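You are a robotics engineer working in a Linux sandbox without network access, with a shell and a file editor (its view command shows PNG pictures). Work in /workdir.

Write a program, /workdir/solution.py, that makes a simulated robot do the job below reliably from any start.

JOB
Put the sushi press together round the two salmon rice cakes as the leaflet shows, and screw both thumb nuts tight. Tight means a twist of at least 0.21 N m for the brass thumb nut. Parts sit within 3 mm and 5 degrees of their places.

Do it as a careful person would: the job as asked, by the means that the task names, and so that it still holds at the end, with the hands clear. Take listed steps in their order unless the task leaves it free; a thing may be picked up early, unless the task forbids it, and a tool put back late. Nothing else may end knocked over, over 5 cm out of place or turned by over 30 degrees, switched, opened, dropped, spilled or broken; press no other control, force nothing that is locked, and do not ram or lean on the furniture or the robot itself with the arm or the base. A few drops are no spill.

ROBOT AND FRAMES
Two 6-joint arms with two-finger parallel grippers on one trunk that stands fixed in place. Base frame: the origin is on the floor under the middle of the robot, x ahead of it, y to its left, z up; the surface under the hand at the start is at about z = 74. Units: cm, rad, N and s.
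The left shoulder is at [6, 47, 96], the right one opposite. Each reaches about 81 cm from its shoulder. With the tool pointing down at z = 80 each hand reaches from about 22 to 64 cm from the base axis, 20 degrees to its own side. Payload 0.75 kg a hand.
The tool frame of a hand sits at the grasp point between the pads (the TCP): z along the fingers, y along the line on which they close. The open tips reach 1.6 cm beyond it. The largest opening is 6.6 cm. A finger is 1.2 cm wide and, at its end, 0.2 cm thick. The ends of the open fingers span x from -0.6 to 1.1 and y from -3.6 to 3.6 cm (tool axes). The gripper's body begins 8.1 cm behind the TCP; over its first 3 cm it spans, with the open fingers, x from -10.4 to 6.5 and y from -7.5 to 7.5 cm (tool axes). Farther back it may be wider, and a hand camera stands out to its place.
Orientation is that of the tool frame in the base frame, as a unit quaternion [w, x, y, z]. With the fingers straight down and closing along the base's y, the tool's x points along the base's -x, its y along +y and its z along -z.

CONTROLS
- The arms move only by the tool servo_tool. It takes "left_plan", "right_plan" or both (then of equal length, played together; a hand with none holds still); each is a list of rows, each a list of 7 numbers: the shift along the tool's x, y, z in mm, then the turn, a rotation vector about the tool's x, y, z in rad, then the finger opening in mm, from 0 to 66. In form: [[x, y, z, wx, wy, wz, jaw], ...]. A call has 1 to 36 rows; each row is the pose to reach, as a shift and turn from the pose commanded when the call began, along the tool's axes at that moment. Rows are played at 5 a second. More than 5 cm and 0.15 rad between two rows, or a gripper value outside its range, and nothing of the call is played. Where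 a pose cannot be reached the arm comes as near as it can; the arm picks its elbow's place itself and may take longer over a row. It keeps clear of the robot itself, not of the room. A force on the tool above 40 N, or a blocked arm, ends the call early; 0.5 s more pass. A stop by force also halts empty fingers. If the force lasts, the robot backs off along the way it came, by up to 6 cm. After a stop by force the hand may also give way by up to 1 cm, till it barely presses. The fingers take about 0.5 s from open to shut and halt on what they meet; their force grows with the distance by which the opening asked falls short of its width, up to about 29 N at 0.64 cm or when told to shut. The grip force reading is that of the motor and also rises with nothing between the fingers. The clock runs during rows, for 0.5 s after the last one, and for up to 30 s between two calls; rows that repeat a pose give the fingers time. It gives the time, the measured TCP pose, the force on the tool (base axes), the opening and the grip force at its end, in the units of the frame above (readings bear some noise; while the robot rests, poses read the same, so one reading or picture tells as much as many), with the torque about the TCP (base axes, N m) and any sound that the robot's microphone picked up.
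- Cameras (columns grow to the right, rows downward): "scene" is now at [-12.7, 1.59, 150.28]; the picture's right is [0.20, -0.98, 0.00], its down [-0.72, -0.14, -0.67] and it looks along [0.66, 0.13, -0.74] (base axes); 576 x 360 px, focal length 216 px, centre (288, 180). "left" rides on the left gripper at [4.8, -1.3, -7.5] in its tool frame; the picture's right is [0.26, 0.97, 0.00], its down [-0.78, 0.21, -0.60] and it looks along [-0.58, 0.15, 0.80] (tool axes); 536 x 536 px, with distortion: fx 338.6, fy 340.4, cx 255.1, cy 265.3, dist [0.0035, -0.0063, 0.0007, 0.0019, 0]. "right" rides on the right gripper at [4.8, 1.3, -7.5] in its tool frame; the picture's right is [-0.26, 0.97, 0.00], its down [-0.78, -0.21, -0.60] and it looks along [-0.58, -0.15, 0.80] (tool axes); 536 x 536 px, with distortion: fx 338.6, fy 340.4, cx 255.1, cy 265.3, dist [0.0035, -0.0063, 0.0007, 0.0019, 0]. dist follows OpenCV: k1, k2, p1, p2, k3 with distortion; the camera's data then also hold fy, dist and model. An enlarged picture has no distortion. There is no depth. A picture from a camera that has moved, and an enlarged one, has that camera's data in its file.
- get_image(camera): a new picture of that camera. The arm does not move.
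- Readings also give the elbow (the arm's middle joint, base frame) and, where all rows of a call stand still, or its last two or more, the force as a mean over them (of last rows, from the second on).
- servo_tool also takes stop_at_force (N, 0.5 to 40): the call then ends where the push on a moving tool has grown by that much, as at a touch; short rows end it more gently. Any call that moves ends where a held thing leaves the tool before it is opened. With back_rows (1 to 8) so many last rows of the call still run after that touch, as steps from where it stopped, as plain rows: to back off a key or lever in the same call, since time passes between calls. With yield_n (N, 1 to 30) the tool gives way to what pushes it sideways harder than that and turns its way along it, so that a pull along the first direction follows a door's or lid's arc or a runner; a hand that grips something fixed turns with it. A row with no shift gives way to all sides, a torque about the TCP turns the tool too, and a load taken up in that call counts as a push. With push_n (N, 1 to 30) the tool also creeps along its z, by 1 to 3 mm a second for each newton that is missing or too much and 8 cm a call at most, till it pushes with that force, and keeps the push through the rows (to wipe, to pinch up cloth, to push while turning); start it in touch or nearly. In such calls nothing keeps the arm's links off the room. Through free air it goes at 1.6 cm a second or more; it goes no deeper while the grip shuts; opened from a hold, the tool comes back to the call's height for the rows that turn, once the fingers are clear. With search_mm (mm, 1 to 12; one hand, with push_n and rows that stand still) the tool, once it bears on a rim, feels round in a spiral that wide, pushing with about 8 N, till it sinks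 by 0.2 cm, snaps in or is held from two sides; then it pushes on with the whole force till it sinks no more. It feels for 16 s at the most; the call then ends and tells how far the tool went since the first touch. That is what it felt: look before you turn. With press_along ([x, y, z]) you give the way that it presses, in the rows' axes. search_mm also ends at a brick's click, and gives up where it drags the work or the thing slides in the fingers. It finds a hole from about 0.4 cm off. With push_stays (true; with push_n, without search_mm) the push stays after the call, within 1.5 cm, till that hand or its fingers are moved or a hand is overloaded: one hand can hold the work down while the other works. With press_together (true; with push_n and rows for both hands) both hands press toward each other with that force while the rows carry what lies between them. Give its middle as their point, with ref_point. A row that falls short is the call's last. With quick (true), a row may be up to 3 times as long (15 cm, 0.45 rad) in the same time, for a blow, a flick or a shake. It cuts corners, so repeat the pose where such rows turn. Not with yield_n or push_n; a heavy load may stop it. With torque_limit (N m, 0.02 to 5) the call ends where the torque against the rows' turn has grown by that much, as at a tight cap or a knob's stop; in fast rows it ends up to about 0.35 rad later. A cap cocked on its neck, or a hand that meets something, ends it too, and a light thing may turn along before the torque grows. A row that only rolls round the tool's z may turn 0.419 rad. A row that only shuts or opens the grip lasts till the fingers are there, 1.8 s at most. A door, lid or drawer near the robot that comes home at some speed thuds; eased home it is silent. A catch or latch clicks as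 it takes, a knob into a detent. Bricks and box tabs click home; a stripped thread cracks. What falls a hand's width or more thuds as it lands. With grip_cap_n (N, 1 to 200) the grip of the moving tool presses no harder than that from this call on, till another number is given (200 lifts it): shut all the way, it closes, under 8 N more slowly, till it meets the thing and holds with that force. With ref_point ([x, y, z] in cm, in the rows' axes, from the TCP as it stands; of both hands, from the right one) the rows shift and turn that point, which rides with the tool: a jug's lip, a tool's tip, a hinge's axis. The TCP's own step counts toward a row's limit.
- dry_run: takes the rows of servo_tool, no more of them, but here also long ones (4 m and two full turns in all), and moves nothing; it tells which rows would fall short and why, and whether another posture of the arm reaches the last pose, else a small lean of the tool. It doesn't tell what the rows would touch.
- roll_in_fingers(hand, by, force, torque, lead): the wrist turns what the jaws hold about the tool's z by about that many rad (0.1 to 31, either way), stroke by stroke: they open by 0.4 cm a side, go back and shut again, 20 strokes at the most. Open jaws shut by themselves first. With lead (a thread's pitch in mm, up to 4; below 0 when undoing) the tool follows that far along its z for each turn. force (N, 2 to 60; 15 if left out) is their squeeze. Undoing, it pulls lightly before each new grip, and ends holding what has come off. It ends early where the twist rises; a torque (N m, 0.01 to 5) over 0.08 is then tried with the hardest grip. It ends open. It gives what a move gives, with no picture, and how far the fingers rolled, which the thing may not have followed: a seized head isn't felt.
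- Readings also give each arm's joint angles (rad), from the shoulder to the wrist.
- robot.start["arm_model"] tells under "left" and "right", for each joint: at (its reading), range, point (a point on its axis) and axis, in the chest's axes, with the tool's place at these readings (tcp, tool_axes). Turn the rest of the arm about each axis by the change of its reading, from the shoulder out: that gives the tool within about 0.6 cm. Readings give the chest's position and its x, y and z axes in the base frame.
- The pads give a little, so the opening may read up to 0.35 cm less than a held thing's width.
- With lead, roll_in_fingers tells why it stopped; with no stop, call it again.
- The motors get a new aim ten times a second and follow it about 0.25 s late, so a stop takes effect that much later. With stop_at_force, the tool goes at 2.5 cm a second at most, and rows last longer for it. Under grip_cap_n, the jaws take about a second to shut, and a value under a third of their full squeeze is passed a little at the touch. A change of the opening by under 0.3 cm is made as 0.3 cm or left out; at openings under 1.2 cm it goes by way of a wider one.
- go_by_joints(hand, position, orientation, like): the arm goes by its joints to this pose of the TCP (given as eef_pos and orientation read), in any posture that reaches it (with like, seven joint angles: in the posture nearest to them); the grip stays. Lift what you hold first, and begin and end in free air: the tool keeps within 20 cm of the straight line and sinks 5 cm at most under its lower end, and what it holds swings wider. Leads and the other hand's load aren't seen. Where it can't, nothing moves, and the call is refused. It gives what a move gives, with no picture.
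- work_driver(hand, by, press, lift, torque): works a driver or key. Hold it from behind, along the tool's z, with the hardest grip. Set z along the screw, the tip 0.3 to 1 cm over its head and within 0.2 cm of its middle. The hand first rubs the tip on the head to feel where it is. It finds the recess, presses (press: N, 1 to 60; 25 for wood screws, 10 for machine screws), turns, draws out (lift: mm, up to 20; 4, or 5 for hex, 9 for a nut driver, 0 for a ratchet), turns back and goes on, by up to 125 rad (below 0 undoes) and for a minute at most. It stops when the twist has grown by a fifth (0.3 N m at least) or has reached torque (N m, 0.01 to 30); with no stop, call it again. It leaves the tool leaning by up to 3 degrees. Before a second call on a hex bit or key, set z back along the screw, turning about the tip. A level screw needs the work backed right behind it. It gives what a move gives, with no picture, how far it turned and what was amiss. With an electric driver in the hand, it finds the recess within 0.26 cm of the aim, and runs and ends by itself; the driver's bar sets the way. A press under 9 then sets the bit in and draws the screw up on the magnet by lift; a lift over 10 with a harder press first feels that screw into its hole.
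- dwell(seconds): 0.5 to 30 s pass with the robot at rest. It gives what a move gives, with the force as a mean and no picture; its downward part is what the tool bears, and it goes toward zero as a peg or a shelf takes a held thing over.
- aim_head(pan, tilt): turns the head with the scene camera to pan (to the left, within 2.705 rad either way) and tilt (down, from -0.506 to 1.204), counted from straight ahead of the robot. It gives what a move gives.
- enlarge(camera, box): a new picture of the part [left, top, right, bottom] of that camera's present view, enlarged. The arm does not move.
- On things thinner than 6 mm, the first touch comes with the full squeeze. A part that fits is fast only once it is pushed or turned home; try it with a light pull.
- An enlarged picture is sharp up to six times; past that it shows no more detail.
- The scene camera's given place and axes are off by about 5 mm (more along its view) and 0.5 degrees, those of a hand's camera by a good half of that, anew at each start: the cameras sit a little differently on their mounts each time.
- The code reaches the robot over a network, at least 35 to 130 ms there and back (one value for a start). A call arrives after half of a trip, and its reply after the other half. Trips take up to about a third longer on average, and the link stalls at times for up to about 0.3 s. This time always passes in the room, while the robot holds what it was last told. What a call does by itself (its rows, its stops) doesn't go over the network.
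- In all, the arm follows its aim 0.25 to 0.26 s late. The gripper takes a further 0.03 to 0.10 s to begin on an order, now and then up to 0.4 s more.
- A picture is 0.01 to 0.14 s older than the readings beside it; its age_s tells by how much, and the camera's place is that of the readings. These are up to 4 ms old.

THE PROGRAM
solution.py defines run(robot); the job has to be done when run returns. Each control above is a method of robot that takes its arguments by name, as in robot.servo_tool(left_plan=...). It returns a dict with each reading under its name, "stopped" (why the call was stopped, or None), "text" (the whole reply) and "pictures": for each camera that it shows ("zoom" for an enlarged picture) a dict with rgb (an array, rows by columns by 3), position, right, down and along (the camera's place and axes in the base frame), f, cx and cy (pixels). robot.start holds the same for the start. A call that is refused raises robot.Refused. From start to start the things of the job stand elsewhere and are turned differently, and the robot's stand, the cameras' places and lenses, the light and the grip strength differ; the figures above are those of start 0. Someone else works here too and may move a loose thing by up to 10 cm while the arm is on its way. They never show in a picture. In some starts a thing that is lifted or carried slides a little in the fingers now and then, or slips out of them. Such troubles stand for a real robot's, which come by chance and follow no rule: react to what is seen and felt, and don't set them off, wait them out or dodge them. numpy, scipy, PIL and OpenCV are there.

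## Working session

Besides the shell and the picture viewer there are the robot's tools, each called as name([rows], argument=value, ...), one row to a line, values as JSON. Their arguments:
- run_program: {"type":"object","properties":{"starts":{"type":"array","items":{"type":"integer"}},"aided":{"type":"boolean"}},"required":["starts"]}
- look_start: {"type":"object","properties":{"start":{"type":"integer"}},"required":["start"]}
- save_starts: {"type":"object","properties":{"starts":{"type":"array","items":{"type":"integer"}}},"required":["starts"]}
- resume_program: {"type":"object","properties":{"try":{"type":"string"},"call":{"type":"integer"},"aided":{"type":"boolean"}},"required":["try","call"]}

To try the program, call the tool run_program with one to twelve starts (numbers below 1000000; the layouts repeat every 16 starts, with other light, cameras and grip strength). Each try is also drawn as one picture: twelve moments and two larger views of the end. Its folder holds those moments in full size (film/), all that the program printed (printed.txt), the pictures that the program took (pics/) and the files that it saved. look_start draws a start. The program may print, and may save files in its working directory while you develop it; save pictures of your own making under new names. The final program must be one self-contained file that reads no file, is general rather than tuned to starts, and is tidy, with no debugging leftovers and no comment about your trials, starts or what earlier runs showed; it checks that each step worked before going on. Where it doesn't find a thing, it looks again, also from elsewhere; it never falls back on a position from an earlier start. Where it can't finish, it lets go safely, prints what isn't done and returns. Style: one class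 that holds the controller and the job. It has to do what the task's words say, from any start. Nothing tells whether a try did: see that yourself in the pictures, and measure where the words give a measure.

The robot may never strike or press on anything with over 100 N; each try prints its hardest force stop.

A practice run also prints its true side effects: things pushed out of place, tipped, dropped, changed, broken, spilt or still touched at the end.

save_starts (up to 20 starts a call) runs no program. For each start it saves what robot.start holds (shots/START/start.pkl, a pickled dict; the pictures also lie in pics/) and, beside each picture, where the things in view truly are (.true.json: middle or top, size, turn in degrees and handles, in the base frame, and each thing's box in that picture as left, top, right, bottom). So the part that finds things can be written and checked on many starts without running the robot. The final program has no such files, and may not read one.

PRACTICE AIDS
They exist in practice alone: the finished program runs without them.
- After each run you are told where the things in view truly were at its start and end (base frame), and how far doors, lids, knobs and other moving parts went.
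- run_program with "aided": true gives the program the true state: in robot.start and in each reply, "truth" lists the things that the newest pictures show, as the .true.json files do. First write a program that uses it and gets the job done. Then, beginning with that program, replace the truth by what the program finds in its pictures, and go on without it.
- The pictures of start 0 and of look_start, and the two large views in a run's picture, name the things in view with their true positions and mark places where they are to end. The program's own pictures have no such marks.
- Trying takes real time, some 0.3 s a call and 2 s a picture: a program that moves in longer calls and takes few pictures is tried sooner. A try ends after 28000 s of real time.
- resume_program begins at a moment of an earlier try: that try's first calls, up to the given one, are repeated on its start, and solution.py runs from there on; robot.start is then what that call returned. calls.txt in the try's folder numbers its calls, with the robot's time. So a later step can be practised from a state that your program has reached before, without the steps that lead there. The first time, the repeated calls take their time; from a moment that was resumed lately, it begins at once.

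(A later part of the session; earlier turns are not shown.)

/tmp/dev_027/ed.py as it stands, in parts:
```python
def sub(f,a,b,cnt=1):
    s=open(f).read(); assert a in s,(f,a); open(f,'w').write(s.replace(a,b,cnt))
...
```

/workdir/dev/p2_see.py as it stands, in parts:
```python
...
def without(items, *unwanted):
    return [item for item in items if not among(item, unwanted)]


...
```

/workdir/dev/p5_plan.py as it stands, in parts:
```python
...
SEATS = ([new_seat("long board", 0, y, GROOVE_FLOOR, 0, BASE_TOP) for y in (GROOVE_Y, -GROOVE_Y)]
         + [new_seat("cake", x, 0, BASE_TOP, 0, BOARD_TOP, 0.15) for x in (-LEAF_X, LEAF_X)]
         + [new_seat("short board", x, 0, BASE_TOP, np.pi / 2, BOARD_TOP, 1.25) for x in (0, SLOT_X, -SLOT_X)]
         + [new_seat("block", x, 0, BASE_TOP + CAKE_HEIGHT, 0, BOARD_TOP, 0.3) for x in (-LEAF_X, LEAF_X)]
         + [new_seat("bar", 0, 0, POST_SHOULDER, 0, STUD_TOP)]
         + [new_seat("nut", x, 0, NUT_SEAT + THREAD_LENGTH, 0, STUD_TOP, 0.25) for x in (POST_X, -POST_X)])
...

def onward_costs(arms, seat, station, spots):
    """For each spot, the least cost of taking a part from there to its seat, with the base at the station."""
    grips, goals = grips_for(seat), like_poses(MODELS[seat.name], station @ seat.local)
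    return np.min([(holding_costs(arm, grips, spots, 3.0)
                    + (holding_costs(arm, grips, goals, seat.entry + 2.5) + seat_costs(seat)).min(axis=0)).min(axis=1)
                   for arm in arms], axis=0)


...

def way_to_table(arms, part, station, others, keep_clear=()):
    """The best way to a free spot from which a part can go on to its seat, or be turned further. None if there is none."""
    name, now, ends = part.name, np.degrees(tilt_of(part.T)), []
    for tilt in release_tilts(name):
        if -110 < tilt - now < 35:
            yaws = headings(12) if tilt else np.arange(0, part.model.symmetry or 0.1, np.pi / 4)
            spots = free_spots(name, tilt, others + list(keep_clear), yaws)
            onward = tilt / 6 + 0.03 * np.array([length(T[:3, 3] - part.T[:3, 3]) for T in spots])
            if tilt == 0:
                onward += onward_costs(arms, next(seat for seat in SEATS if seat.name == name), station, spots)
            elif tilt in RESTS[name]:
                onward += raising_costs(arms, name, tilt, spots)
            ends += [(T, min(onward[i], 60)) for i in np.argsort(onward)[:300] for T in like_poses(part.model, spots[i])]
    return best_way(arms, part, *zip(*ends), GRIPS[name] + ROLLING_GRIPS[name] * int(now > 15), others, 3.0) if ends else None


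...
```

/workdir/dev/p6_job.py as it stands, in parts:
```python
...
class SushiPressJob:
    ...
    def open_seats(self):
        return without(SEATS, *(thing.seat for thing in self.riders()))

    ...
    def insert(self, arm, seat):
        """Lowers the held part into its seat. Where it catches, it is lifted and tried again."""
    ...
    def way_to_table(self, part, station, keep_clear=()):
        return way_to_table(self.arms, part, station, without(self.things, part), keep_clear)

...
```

```bash
cd /workdir/dev; cat devjob.py t_sim.py res.sh nt.sh rep.sh ed.py
```

```text
"""development wrapper: logs calls, fits and notes; snapshots each look for offline replay"""
import re,sys,os,time,traceback,pickle,copy,io
sys.path.insert(0,'/workdir/dev')
import p6_job, p3_find, dbg
from p6_job import *
p6_job.MOST_TROUBLES=6
np.set_printoptions(linewidth=200,precision=2,suppress=True)
IDS={id(m):('m',n) for n,m in MODELS.items()}|{id(x):('s',i) for i,x in enumerate(SEATS)}
class Pk(pickle.Pickler):
    def persistent_id(s,o): return IDS.get(id(o))
class Un(pickle.Unpickler):
    def persistent_load(s,p): return MODELS[p[1]] if p[0]=='m' else SEATS[p[1]]
def dumps(o):
    b=io.BytesIO(); Pk(b).dump(o); return b.getvalue()
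def loads(b): return Un(io.BytesIO(b)).load()
def pack(p): return {**p,'rgb':cv2.imencode('.png',p['rgb'],[cv2.IMWRITE_PNG_COMPRESSION,1])[1]}
def unpack(p): return {**p,'rgb':cv2.imdecode(p['rgb'],1)}
OWN=('robot','odd','part','f','n','t0','rt','steps','tc','truth','last_fit','pics','out','feed','overview')
class Dev(SushiPressJob):
    verbose=True; out='ov'; feed=None
    def __init__(s,robot):
        s.f=open('notes.txt','w'); os.makedirs('ov',exist_ok=True); os.makedirs('snap',exist_ok=True); s.setup()
        pickle.dump({k:v for k,v in robot.start.items()},open('start.pkl','wb'))
        super().__init__(robot)
    def setup(s):
        s.odd=set(); s.n=0; s.t0=time.time(); s.rt=0; s.steps=[]; s.tc=0; s.truth=None; s.pics=[]
        def fit_(views,subjects,things,freedoms,*a):
            m=p3_find.fit(views,subjects,things,freedoms,*a); s.last_fit=(views,m,freedoms); return m
        p6_job.fit=fit_
    def note(s,*a):
        print(f'[{s.n} t={s.rt:.0f} w={time.time()-s.t0:.0f}]',*[round(float(x),3) if isinstance(x,(float,np.floating)) else x for x in a],file=s.f,flush=True)
    def call(s,control,**k):
        if s.feed is not None:
            if control not in('get_image','enlarge'): raise KeyboardInterrupt('replay wants to move')
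            return {'pictures':{n:unpack(p) for n,p in s.feed.pop(0).items()}}
        t=time.time()
        try: r=super().call(control,**k)
        except s.robot.Refused as e: s.n+=1; s.note('REFUSED',control,e); raise
        s.tc+=time.time()-t; s.n+=1; s.rt=r.get('time',s.rt)
        if control in('get_image','enlarge'): s.pics.append(r['pictures'])
        if r.get('truth'): s.truth=r['truth']
        if r.get('truth'): s.track_truth(r['truth'])
        text=' | '.join(l for l in r['text'].split('\n') if not l.startswith(('left_','right_','chest','head','time','truth')))
        key=re.sub(r'[-0-9.]+','#',text)
        if control not in('get_image','enlarge') and (key not in s.odd or r.get('stopped') or 'sound' in text or 'heard' in text or 'command' in text): s.odd.add(key); s.note('TEXT',control,text[:600])
        return r
    def trouble(s,e):
        s.note('TROUBLE',e,[f.name for f in traceback.extract_tb(e.__traceback__) if 'devjob' not in f.filename][2:])
        if isinstance(e,ValueError): s.note('EXC',traceback.format_exc())
    def first_scan(s):
        s.snapped('first_scan',(),{}); s.overlay('scan'); s.note('first',len(s.things),[d for d in p3_find.DEBUG if not d[1] or d[1][0][0]<0.7]); p3_find.DEBUG.clear()
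    def search(s,name,th):
        s.note('>> search',name,th); pickle.dump((dumps(s.state()),[dict(rgb=v.rgb.astype(np.float16),focal=v.focal,centre=v.centre,size=v.size) for v in s.overview],s.truth),open(f'snap/search{s.n}.pkl','wb'))
        r=super().search(name,th)
        if not r: s.note('search failed',p3_find.DEBUG); p3_find.DEBUG.clear()
        return r
    def track_truth(s,truth):
        for t in truth:
            if t['tilt']>20 and (t['name'],round(t['tilt']/20)) not in s.odd: s.odd.add((t['name'],round(t['tilt']/20))); s.note('TILTED',t['name'],t['centre'],t['yaw'],t['tilt'])
    def follow(s,arms,paths,wound=False,**k):
        before=[tool_of(a) for a in arms]
        super().follow(arms,paths,wound,**k)
        for a,p,b in zip(arms,paths,before):
            s.steps.append((s.n,a.name,len(p),wound,difference(p[-1],b),difference(tool_of(a),p[-1]),a.q.copy(),a.q-joints_for(a,a.command,a.q)[0],a.wrench))
            if s.verbose: s.note('   mv',a.name[0],len(p),'want',difference(p[-1],b)[:3],'err',difference(tool_of(a),p[-1])[:3],np.degrees(difference(tool_of(a),p[-1])[3:]).round(1),'F',a.wrench[:3].round(0))
    def overlay(s,tag):
        views,m,fr=s.last_fit
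        ims=[dbg.overlay(v,None,m) for v in views]
        ims=[cv2.resize(i,None,fx=536/i.shape[0],fy=536/i.shape[0],interpolation=cv2.INTER_AREA) if i.shape[0]>536 else i for i in ims]
        cv2.imwrite(f'{s.out}/{s.n:04d}_{tag}.jpg',np.hstack([np.pad(i,((0,536-i.shape[0]),(0,0),(0,0))) for i in ims])[...,::-1])
    def state(s): return {k:v for k,v in vars(s).items() if k not in OWN}
    def snapped(s,name,a,k):
        b=dumps((s.state(),name,a,k)); s.pics=[]
        try: return getattr(SushiPressJob,name)(s,*a,**k)
        finally:
            if s.feed is None: pickle.dump((b,[{n:pack(p) for n,p in d.items()} for d in s.pics],s.truth,dumps(s.state())),open(f'snap/{s.n}.pkl','wb'))
    def look(s,arm,part=None,*a,**k):
        r=s.snapped('look',(arm,part,*a),k); s.overlay('look')
        fr=s.last_fit[2]; f=lambda x:(x.total[:3],np.degrees(x.total[3:]).round(1))
        s.note('look',arm.name[0],'hand',*f(fr[0]),*(('part',*f([x for x in fr if x.bodies[0] is part][-1]),round(part.support,2),int(part.seen)) if part is not None else ()),
               *(('obs',*f(fr[1])) if k.get('helpers') else ()),' '.join(f'{t.name[:2]}{t.support:.1f}' for t in s.things if t.seen>10 and t.support<0.75))
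        return r
    def scan(s,*a,**k):
        r=s.snapped('scan',a,k); s.overlay('scan')
        s.note('scan',len(s.things),' '.join(f'{t.name[:2]}{t.support:.2f}' for t in s.things if t.support<0.85),p3_find.DEBUG if s.things and len(p3_find.DEBUG)<8 else ''); p3_find.DEBUG.clear()
        return r
    def load_state(s,run,n):
        "the state after snapshot n of that run"
        vars(s).update(loads(pickle.load(open(f'/workdir/runs/{run}/snap/{n}.pkl','rb'))[3]))
        s.n=n
        for t in s.things: t.model=MODELS[t.name]
    def set_jaw(s,arm,o,**k):
        super().set_jaw(arm,o,**k)
        if o==0: s.note('grip',arm.name,arm.width)
for name in 'take put_down fit_part slide_base screw_down line_up lower free_hand'.split():
    def wrap_(name=name):
        orig=getattr(SushiPressJob,name)
        def f(s,*a,**k):
            s.note('>>',name,*[getattr(x,'name',x if isinstance(x,float) else '') for x in a]); return orig(s,*a,**k)
        setattr(Dev,name,f)
    wrap_()
def replay(run,n,quiet=False):
    b,pics,truth,after=pickle.load(open(f'/workdir/runs/{run}/snap/{n}.pkl','rb')); st,name,a,k=loads(b)
    j=Dev.__new__(Dev); j.f=io.StringIO() if quiet else sys.stdout; j.setup(); vars(j).update(st); j.feed=pics; j.n=n; j.out='/tmp/ov'; os.makedirs(j.out,exist_ok=True)
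    j.robot=Record(start=pickle.load(open(f'/workdir/runs/{run}/start.pkl','rb'))); j.truth=truth
    j.part=a[1] if len(a)>1 else None
    getattr(j,name)(*a,**k); return j
def run(robot,script=None):
    j=Dev(robot)
    try: (script or Dev.run)(j)
    except BaseException as e:
        j.note('EXC',traceback.format_exc()); print('EXC',repr(e))
    finally:
        j.note('end'); pickle.dump(j.steps,open('steps.pkl','wb'))
def resume(run_,n,then=lambda j:j.work()):
    def script(j): j.load_state(run_,n); then(j)
    def go(robot):
        robot.start=pickle.load(open(f'/workdir/runs/{run_}/start.pkl','rb')); run(robot,script)
    return go
if __name__=='__main__':
    import glob
    r=glob.glob(f'/workdir/runs/{int(sys.argv[1]):03d}_*')[0].split('/')[-1]
    for n in sys.argv[2:]: replay(r,int(n))
"""kinematic stand-in for the robot: tests planning and routes on the true layouts"""
from t_plan import layout
from p6_job import *
import pickle,sys,time,traceback
np.set_printoptions(linewidth=200,precision=1,suppress=True)
class S(SushiPressJob):
    rows=0; worst=0; loud=False
    def note(s,*a): pass
    def trouble(s,e): print([f.name for f in traceback.extract_tb(e.__traceback__)][2:],end=' ')
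    def call(s,control,**k): return {'stopped':None}
    def go_to_park(s,a): a.q=posture_for(a,parked(a)); a.command=parked(a)
    def follow(s,arms,paths,wound=False,**k):
        s.rows+=max(map(len,paths))
        for a,p in zip(arms,paths):
            for T in p:
                q,miss=readings_for(a,T,a.q)
                if miss>0.3: print(f'MISS({a.name[0]} {miss:.1f} {q})',end=' ')
                if miss>1.5: raise RuntimeError('cannot reach')
                s.worst=max(s.worst,np.abs(q-a.q).max()); a.q=q
            a.command=tool_of(a)
            if a.load is not None: a.load.T=tool_of(a)@a.hold
    def set_jaw(s,a,o,**k):
        a.jaw=min(o,FULL_OPENING); a.width=a.jaw if o else s.expect
    def take(s,way): s.expect=way.grip.width; super().take(way)
    def put_down(s,w):
        if w: 
            tl=lambda T:np.degrees(np.arccos(-T[2,2]))*np.sign(-T[2,0])
            print(f'[{w.thing.name} {w.arm.name[0]} c={w.cost:.1f} {np.degrees(tilt_of(w.thing.T)):.0f}->{np.degrees(tilt_of(w.goal)):.0f} w{w.grip.width:.1f}+{w.opening-w.grip.width:.1f} tool {tl(w.thing.T@w.grip.T):.0f}->{tl(w.goal@w.grip.T):.0f}]',end=' ')
        super().put_down(w)
        if 30<np.degrees(tilt_of(w.thing.T))<50: w.thing.T=flat_pose(*w.thing.T[:2,3],0.3)
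    def slide_base(s,path):
        s.expect=1.7; T=s.base.T; super().slide_base(path); print('SLIDE',s.base.T[:2,3],end=' ')
        for t in s.riders(): t.T=s.base.T@t.seat.local
    def look(s,*a,**k):
        for t in s.things: t.support,t.seen=1,100
    def scan(s,*a,**k): pass
    def lower(s,arm,T,*a,**k):
        s.follow([arm],[[T]]); return 0
    def screw_down(s,nut): nut.tight=True
    def fit_part(s,w,seat):
        print(f'{seat.name[:3]} {w.arm.name[0]} {w.cost:.1f}+{w.opening-w.grip.width:.1f}',end='; '); super().fit_part(w,seat)
    def watch_from_aside(s,*a):
        r=super().watch_from_aside(*a)
        if not r: print('NOWATCH',end=' ')
        return r
def new(l):
    j=S(Record(start=pickle.load(open(f'/workdir/shots/{l}/start.pkl','rb')),Refused=KeyError)); j.things=layout(l); j.head.T=camera_pose(j.robot.start['pictures']['scene'])
    for a in j.arms: j.go_to_park(a)
    return j
if __name__=='__main__':
  for l in map(int,sys.argv[1:]):
    t0=time.time(); print('\n',l,end=' '); j=new(l); j.work()
    print('rows',j.rows,'jump',round(j.worst,2),'time',round(time.time()-t0,1))
#!/bin/bash
# res.sh RUN N : solution.py resumes from snapshot N of RUN;  res.sh : plain dev run
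if [ -z "$1" ]; then printf "import sys; sys.path.insert(0,'/workdir/dev')\nfrom devjob import run\n" > /workdir/solution.py
else printf "import sys; sys.path.insert(0,'/workdir/dev')\nimport devjob\ndef run(robot): devjob.resume('$1',$2)(robot)\n" > /workdir/solution.py; fi
#!/bin/bash
# nt.sh RUNDIRPREFIX [pattern]: notes without moves
cat /workdir/runs/$1*/notes.txt | grep -v "${2:-   mv\|>> lower\|>> take\|>> line_up\|^  }" | sed 's/ t=[0-9]* w=[0-9]*//; s/np.float64//g; s/  */ /g; s/\([0-9]\.[0-9][0-9]\)[0-9][0-9]*/\1/g' | cut -c1-190
#!/bin/bash
# rep.sh NNN: summary of each try of a run
for d in /workdir/runs/$1*; do echo "== $(basename $d) $(tail -1 $d/notes.txt) $(tail -1 $d/printed.txt | cut -c1-80)"; grep "TROUBLE\|TILTED\|TEXT\|EXC\|REFUSED\|Error" $d/notes.txt | grep -v "TEXT [a-z_]* \(left\|right\) joints allow[^|]*\(|[^|]*joints allow[^|]*\)\?$" | sed 's/ t=[0-9]* w=[0-9]*//; s/| \(left\|right\) joints allow[^|]*//g' | cut -c1-${2:-230}; done
def sub(f,a,b,cnt=1):
    s=open(f).read(); assert a in s,(f,a); open(f,'w').write(s.replace(a,b,cnt))
def between(f,a,b,new):
    s=open(f).read(); i=s.index(a); j=s.index(b,i) if b else len(s); open(f,'w').write(s[:i]+new+s[j:])
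```

```bash
cd /workdir/dev; python3 - <<'E'
from ed import *
sub('p5_plan.py','''def way_to_table(arms, part, station, others, keep_clear=()):
    """The best way to a free spot from which a part can go on to its seat, or be turned further. None if there is none."""''','''def way_to_table(arms, part, seat, station, others, keep_clear=()):
    """The best way to a free spot from which a part can go on to the seat, or be turned further. None if there is none."""''')
sub('p5_plan.py','onward_costs(arms, next(seat for seat in SEATS if seat.name == name), station, spots)','onward_costs(arms, seat, station, spots)')
sub('p6_job.py','''        return way_to_table(self.arms, part, station, without(self.things, part), keep_clear)''','''        seat = part.seat or next(seat for seat in self.open_seats() if seat.name == part.name)
        return way_to_table(self.arms, part, seat, station, without(self.things, part), keep_clear)''')
E
export OMP_NUM_THREADS=1; (timeout 550 python3 t_sim.py 0 1 2 3 4 5 6 7 > /tmp/s0.txt 2>&1 &  timeout 550 python3 t_sim.py 8 9 10 11 12 13 14 15 > /tmp/s1.txt 2>&1; wait); cut -c1-900 /tmp/s0.txt /tmp/s1.txt; sed -n 1,40p t_plan.py
```

```text
 0 [bar l c=1.7 0->0 w3.0+1.8 tool 6->6] SLIDE [32.  1.] lon l 0.6+1.8; lon l 0.7+1.8; cak r 1.6+1.8; cak r 1.0+1.8; sho l 0.5+1.8; sho l 2.2+1.8; sho l 0.7+1.8; blo r 0.7+1.8; blo r 0.9+1.8; bar l 0.1+1.8; [nut r c=1.5 0->0 w2.9+1.8 tool 23->23] nut r 0.0+1.8; [nut r c=3.6 0->0 w2.9+1.8 tool 29->29] nut l 1.8+1.8; The press is together, and both nuts are tight.
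rows 2520 jump 0.15 time 15.9

 1 [bar l c=1.6 0->0 w3.0+1.8 tool 6->6] SLIDE [34.  6.] lon l 0.0+1.8; lon l 0.1+1.8; cak r 4.7+1.8; cak r 2.0+1.8; sho l 0.2+1.8; sho l 1.2+1.8; sho l 0.4+1.8; blo r 1.5+1.8; blo r 0.7+1.8; bar l 0.0+1.8; [nut r c=3.4 0->0 w2.9+1.8 tool 29->29] nut r 0.2+1.8; [nut r c=7.5 0->0 w2.9+1.8 tool 34->34] nut l 1.7+1.8; The press is together, and both nuts are tight.
rows 2464 jump 0.18 time 14.2

 2 [bar l c=2.0 0->0 w3.0+1.8 tool 11->11] SLIDE [32.  4.] lon l 0.2+1.8; lon l 0.3+1.8; cak r 3.7+1.8; cak r 1.3+1.8; sho l 0.9+1.8; sho l 1.0+1.8; sho l 2.8+1.8; blo r 1.1+1.8; blo r 0.2+1.8; bar l 0.0+1.8; [nut r c=0.6 0->0 w2.9+1.8 tool 17->17] nut r 0.0+1.8; [nut r c=3.8 0->0 w2.9+1.8 tool 34->34] nut l 0.3+1.8; The press is together, and both nuts are tight.
rows 2502 jump 0.15 time 14.7

 3 [bar l c=2.2 0->0 w3.0+1.8 tool 11->11] SLIDE [32.  2.] lon l 0.2+1.8; lon l 0.7+1.8; cak r 2.3+1.8; cak r 1.1+1.8; sho l 0.3+1.8; sho l 1.7+1.8; sho l 2.3+1.8; blo r 0.9+1.8; blo r 0.1+1.8; bar l 0.1+1.8; [nut r c=1.3 0->0 w2.9+1.8 tool 23->23] nut r 0.1+1.8; [nut r c=3.7 0->0 w2.9+1.8 tool 29->29] nut l 1.8+1.8; The press is together, and both nuts are tight.
rows 2516 jump 0.16 time 15.4

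 4 [bar l c=1.4 0->0 w3.0+1.8 tool 0->0] SLIDE [32.  1.] lon l 0.3+1.8; lon l 0.2+1.8; cak r 1.6+1.8; cak r 1.0+1.8; sho l 0.5+1.8; sho l 2.3+1.8; sho l 1.8+1.8; blo r 0.6+1.8; blo r 0.9+1.8; bar l 0.1+1.8; [nut r c=1.8 0->0 w2.9+1.8 tool 23->23] nut r 0.0+1.8; [nut r c=4.2 0->0 w2.9+1.8 tool 34->34] nut l 0.3+1.8; The press is together, and both nuts are tight.
rows 2514 jump 0.15 time 16.1

 5 [bar l c=1.4 0->0 w3.0+1.8 tool 0->0] SLIDE [32.  1.] lon l 0.8+1.8; lon l 0.5+1.8; cak r 1.6+1.8; cak r 1.0+1.8; sho l 0.9+1.8; sho l 2.7+1.8; sho l 2.7+1.8; blo r 0.6+1.8; blo r 1.0+1.8; bar l 0.2+1.8; [nut r c=1.8 0->0 w2.9+1.8 tool 29->29] nut r 0.1+1.8; [nut r c=4.2 0->0 w2.9+1.8 tool 34->34] nut l 0.3+1.8; The press is together, and both nuts are tight.
rows 2524 jump 0.17 time 15.3

 6 [bar l c=1.4 0->0 w3.0+1.8 tool 6->6] SLIDE [32.  6.] lon l 0.1+1.8; lon l 0.2+1.8; cak r 7.8+1.8; cak r 2.0+1.8; sho l 0.7+1.8; sho l 1.1+1.8; sho l 1.4+1.8; blo r 1.4+1.8; blo r 0.4+1.8; bar l 0.0+1.8; [nut r c=0.5 0->0 w2.9+1.8 tool 17->17] nut r 0.1+1.8; [nut r c=3.6 0->0 w2.9+1.8 tool 29->29] nut l 1.8+1.8; The press is together, and both nuts are tight.
rows 2486 jump 0.19 time 14.1

 7 [bar l c=1.6 0->0 w3.0+1.8 tool 6->6] SLIDE [32.  4.] lon l 0.3+1.8; lon l 0.6+1.8; cak r 3.9+1.8; cak r 1.4+1.8; sho l 0.2+1.8; sho l 1.6+1.8; sho l 5.1+1.8; blo r 1.1+1.8; blo r 0.4+1.8; bar l 0.0+1.8; [nut r c=1.3 0->0 w2.9+1.8 tool 23->23] nut r 0.1+1.8; [nut r c=4.0 0->0 w2.9+1.8 tool 34->34] nut l 0.3+1.8; The press is together, and both nuts are tight.
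rows 2507 jump 0.18 time 13.7

 8 [bar l c=2.0 0->0 w3.0+1.8 tool 11->11] SLIDE [42.  7.] lon l 0.1+1.8; lon l 0.4+1.8; cak l 2.8+1.8; cak r 5.0+1.8; SLIDE [32. 14.] sho l 0.6+1.8; sho l 0.9+1.8; sho l 1.5+1.8; blo r 5.8+1.8; blo r 2.5+1.8; bar l 0.0+1.8; [nut r c=3.3 0->0 w2.9+1.8 tool 34->34] nut l 0.3+1.8; [nut r c=5.2 0->0 w2.9+1.8 tool 40->40] nut l 0.3+1.8; The press is together, and both nuts are tight.
rows 2670 jump 0.14 time 16.6

 9 [bar l c=1.5 0->0 w3.0+1.8 tool 6->6] SLIDE [32.  1.] lon l 0.3+1.8; lon l 0.2+1.8; cak r 1.6+1.8; cak r 1.0+1.8; sho l 0.3+1.8; sho l 2.4+1.8; sho l 3.1+1.8; blo r 0.6+1.8; blo r 0.1+1.8; bar l 0.1+1.8; [nut r c=1.9 0->0 w2.9+1.8 tool 29->29] nut r 0.1+1.8; [nut r c=5.1 0->0 w2.9+1.8 tool 34->34] nut l 0.3+1.8; The press is together, and both nuts are tight.
rows 2488 jump 0.18 time 14.7

 10 [bar l c=1.4 0->0 w3.0+1.8 tool 0->0] SLIDE [32.  4.] lon l 0.4+1.8; lon l 0.6+1.8; cak r 4.3+1.8; cak r 1.3+1.8; sho l 0.3+1.8; sho l 1.0+1.8; sho l 1.9+1.8; blo r 1.2+1.8; blo r 0.2+1.8; bar l 0.0+1.8; [nut r c=2.6 0->0 w2.9+1.8 tool 29->29] nut r 0.1+1.8; [nut r c=5.9 0->0 w2.9+1.8 tool 40->40] nut l 0.3+1.8; The press is together, and both nuts are tight.
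rows 2468 jump 0.16 time 14.6

 11 [bar l c=1.6 0->0 w3.0+1.8 tool 6->6] SLIDE [32.  1.] lon l 0.2+1.8; lon l 0.8+1.8; cak r 1.6+1.8; cak r 1.0+1.8; sho l 0.4+1.8; sho l 2.2+1.8; sho l 1.0+1.8; blo r 0.6+1.8; blo r 0.4+1.8; bar l 0.1+1.8; [nut r c=2.3 0->0 w2.9+1.8 tool 29->29] nut r 0.1+1.8; [nut r c=5.2 0->0 w2.9+1.8 tool 34->34] nut l 0.3+1.8; The press is together, and both nuts are tight.
rows 2530 jump 0.19 time 16.3

 12 [bar l c=1.6 0->0 w3.0+1.8 tool 6->6] SLIDE [32.  5.] lon l 0.3+1.8; lon l 0.4+1.8; cak r 5.2+1.8; cak r 1.6+1.8; sho l 0.5+1.8; sho l 0.9+1.8; sho l 1.8+1.8; blo r 1.2+1.8; blo r 0.4+1.8; bar l 0.0+1.8; [nut r c=1.1 0->0 w2.9+1.8 tool 23->23] nut r 0.1+1.8; [nut r c=4.8 0->0 w2.9+1.8 tool 34->34] nut l 0.3+1.8; The press is together, and both nuts are tight.
rows 2512 jump 0.18 time 14.8

 13 [bar l c=1.5 0->0 w3.0+1.8 tool 0->0] SLIDE [32.  1.] lon l 0.2+1.8; lon l 0.1+1.8; cak r 1.7+1.8; cak r 1.0+1.8; sho l 0.3+1.8; sho l 2.2+1.8; sho l 0.9+1.8; blo r 0.6+1.8; blo r 0.3+1.8; bar l 0.1+1.8; [nut r c=0.9 0->0 w2.9+1.8 tool 23->23] nut r 0.1+1.8; [nut r c=4.1 0->0 w2.9+1.8 tool 34->34] nut l 0.3+1.8; The press is together, and both nuts are tight.
rows 2500 jump 0.15 time 15.5

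 14 [bar r c=2.0 0->0 w3.0+1.8 tool 11->11] SLIDE [32.  0.] lon l 0.4+1.8; lon l 0.5+1.8; cak r 1.1+1.8; cak r 1.0+1.8; sho l 0.4+1.8; sho l 2.8+1.8; sho l 1.0+1.8; blo r 0.5+1.8; blo r 0.4+1.8; bar r 0.2+1.8; [nut r c=1.0 0->0 w2.9+1.8 tool 23->23] nut r 0.1+1.8; [nut r c=3.7 0->0 w2.9+1.8 tool 29->29] nut l 1.8+1.8; The press is together, and both nuts are tight.
rows 2507 jump 0.15 time 15.4

 15 [bar r c=2.4 0->0 w3.0+1.8 tool 17->17] SLIDE [32.  1.] lon l 0.4+1.8; lon l 0.7+1.8; cak r 1.6+1.8; cak r 1.0+1.8; sho l 0.3+1.8; sho l 2.2+1.8; sho l 3.2+1.8; blo r 0.6+1.8; blo r 0.7+1.8; bar r 0.2+1.8; [nut r c=1.0 0->0 w2.9+1.8 tool 23->23] nut r 0.1+1.8; [nut r c=3.8 0->0 w2.9+1.8 tool 34->34] nut l 0.3+1.8; The press is together, and both nuts are tight.
rows 2531 jump 0.16 time 15.0
from dbg import *
from p6_job import *
import json,glob,time,sys
def layout(s):
    tr={}
    for f in glob.glob(f'/workdir/shots/{s}/pics/*.true.json'):
        d=json.load(open(f)); d=d if isinstance(d,list) else d['things']
        for t in d: tr[(t['name'],tuple(t['centre']))]=t
    return truth_things(list(tr.values()))
class P(SushiPressJob):
    def note(s,*a): pass
    def put_down(s,w):
        print(f'  relay {w.thing.name} {w.arm.name[0]} c={w.cost:.1f} tilt={np.degrees(np.arccos(-w.grip.T[2,2])):.0f} to',w.goal[:2,3],round(np.degrees(yaw_of(w.goal))),end=';'); w.thing.T=w.goal
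    def slide_base(s,path):
        print(' SLIDE',path[-1][:2,3],round(np.degrees(yaw_of(path[-1]))),end=';')
        for t in s.riders(): t.T=path[-1]@inverse(s.base.T)@t.T
        s.base.T=path[-1]
    def fit_part(s,w,seat):
        print(f' {seat.name[:3]} {w.arm.name[0]} {w.cost:.1f}/{np.degrees(np.arccos(-w.grip.T[2,2])):.0f}',end=';'); w.thing.T=w.goal; w.thing.seat=seat
for s in map(int,sys.argv[1:] if __name__=="__main__" else []):
    t0=time.time()
    j=P(Record(start=pickle.load(open(f'/workdir/shots/{s}/start.pkl','rb')))); j.things=layout(s)
    print('\n',s,end=' ')
    try:
      for _ in range(24):
        if j.open_seats(): j.next_step()
    except RuntimeError as e: print('FAIL',e)
    print(' time',round(time.time()-t0,1))
```

```bash
cd /workdir/dev; cat > build.py <<'E'
"""concatenates p1..p6 into one file, without the DEV lines"""
import glob,re,sys
text=''
for f in sorted(glob.glob('/workdir/dev/p[1-6]_*.py')):
    part=''.join(l for l in open(f) if not l.rstrip().endswith('# DEV')).strip('\n')
    text+=part+'\n\n\n'
text=re.sub(r'\n{4,}','\n\n\n',text).rstrip('\n')+'\n'
open(sys.argv[1] if len(sys.argv)>1 else '/workdir/solution.py','w').write(text)
print(text.count('\n'),'lines')
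E
python3 build.py /tmp/final.py; python3 -c "
import sys; sys.path.insert(0,'/tmp'); import final"; python3 -m pyflakes /tmp/final.py 2>&1 | head; ./res.sh; cat ../solution.py; cp -r /workdir/dev /tmp/dev_028
```

```text
1922 lines
python3.13: No module named pyflakes
import sys; sys.path.insert(0,'/workdir/dev')
from devjob import run
```

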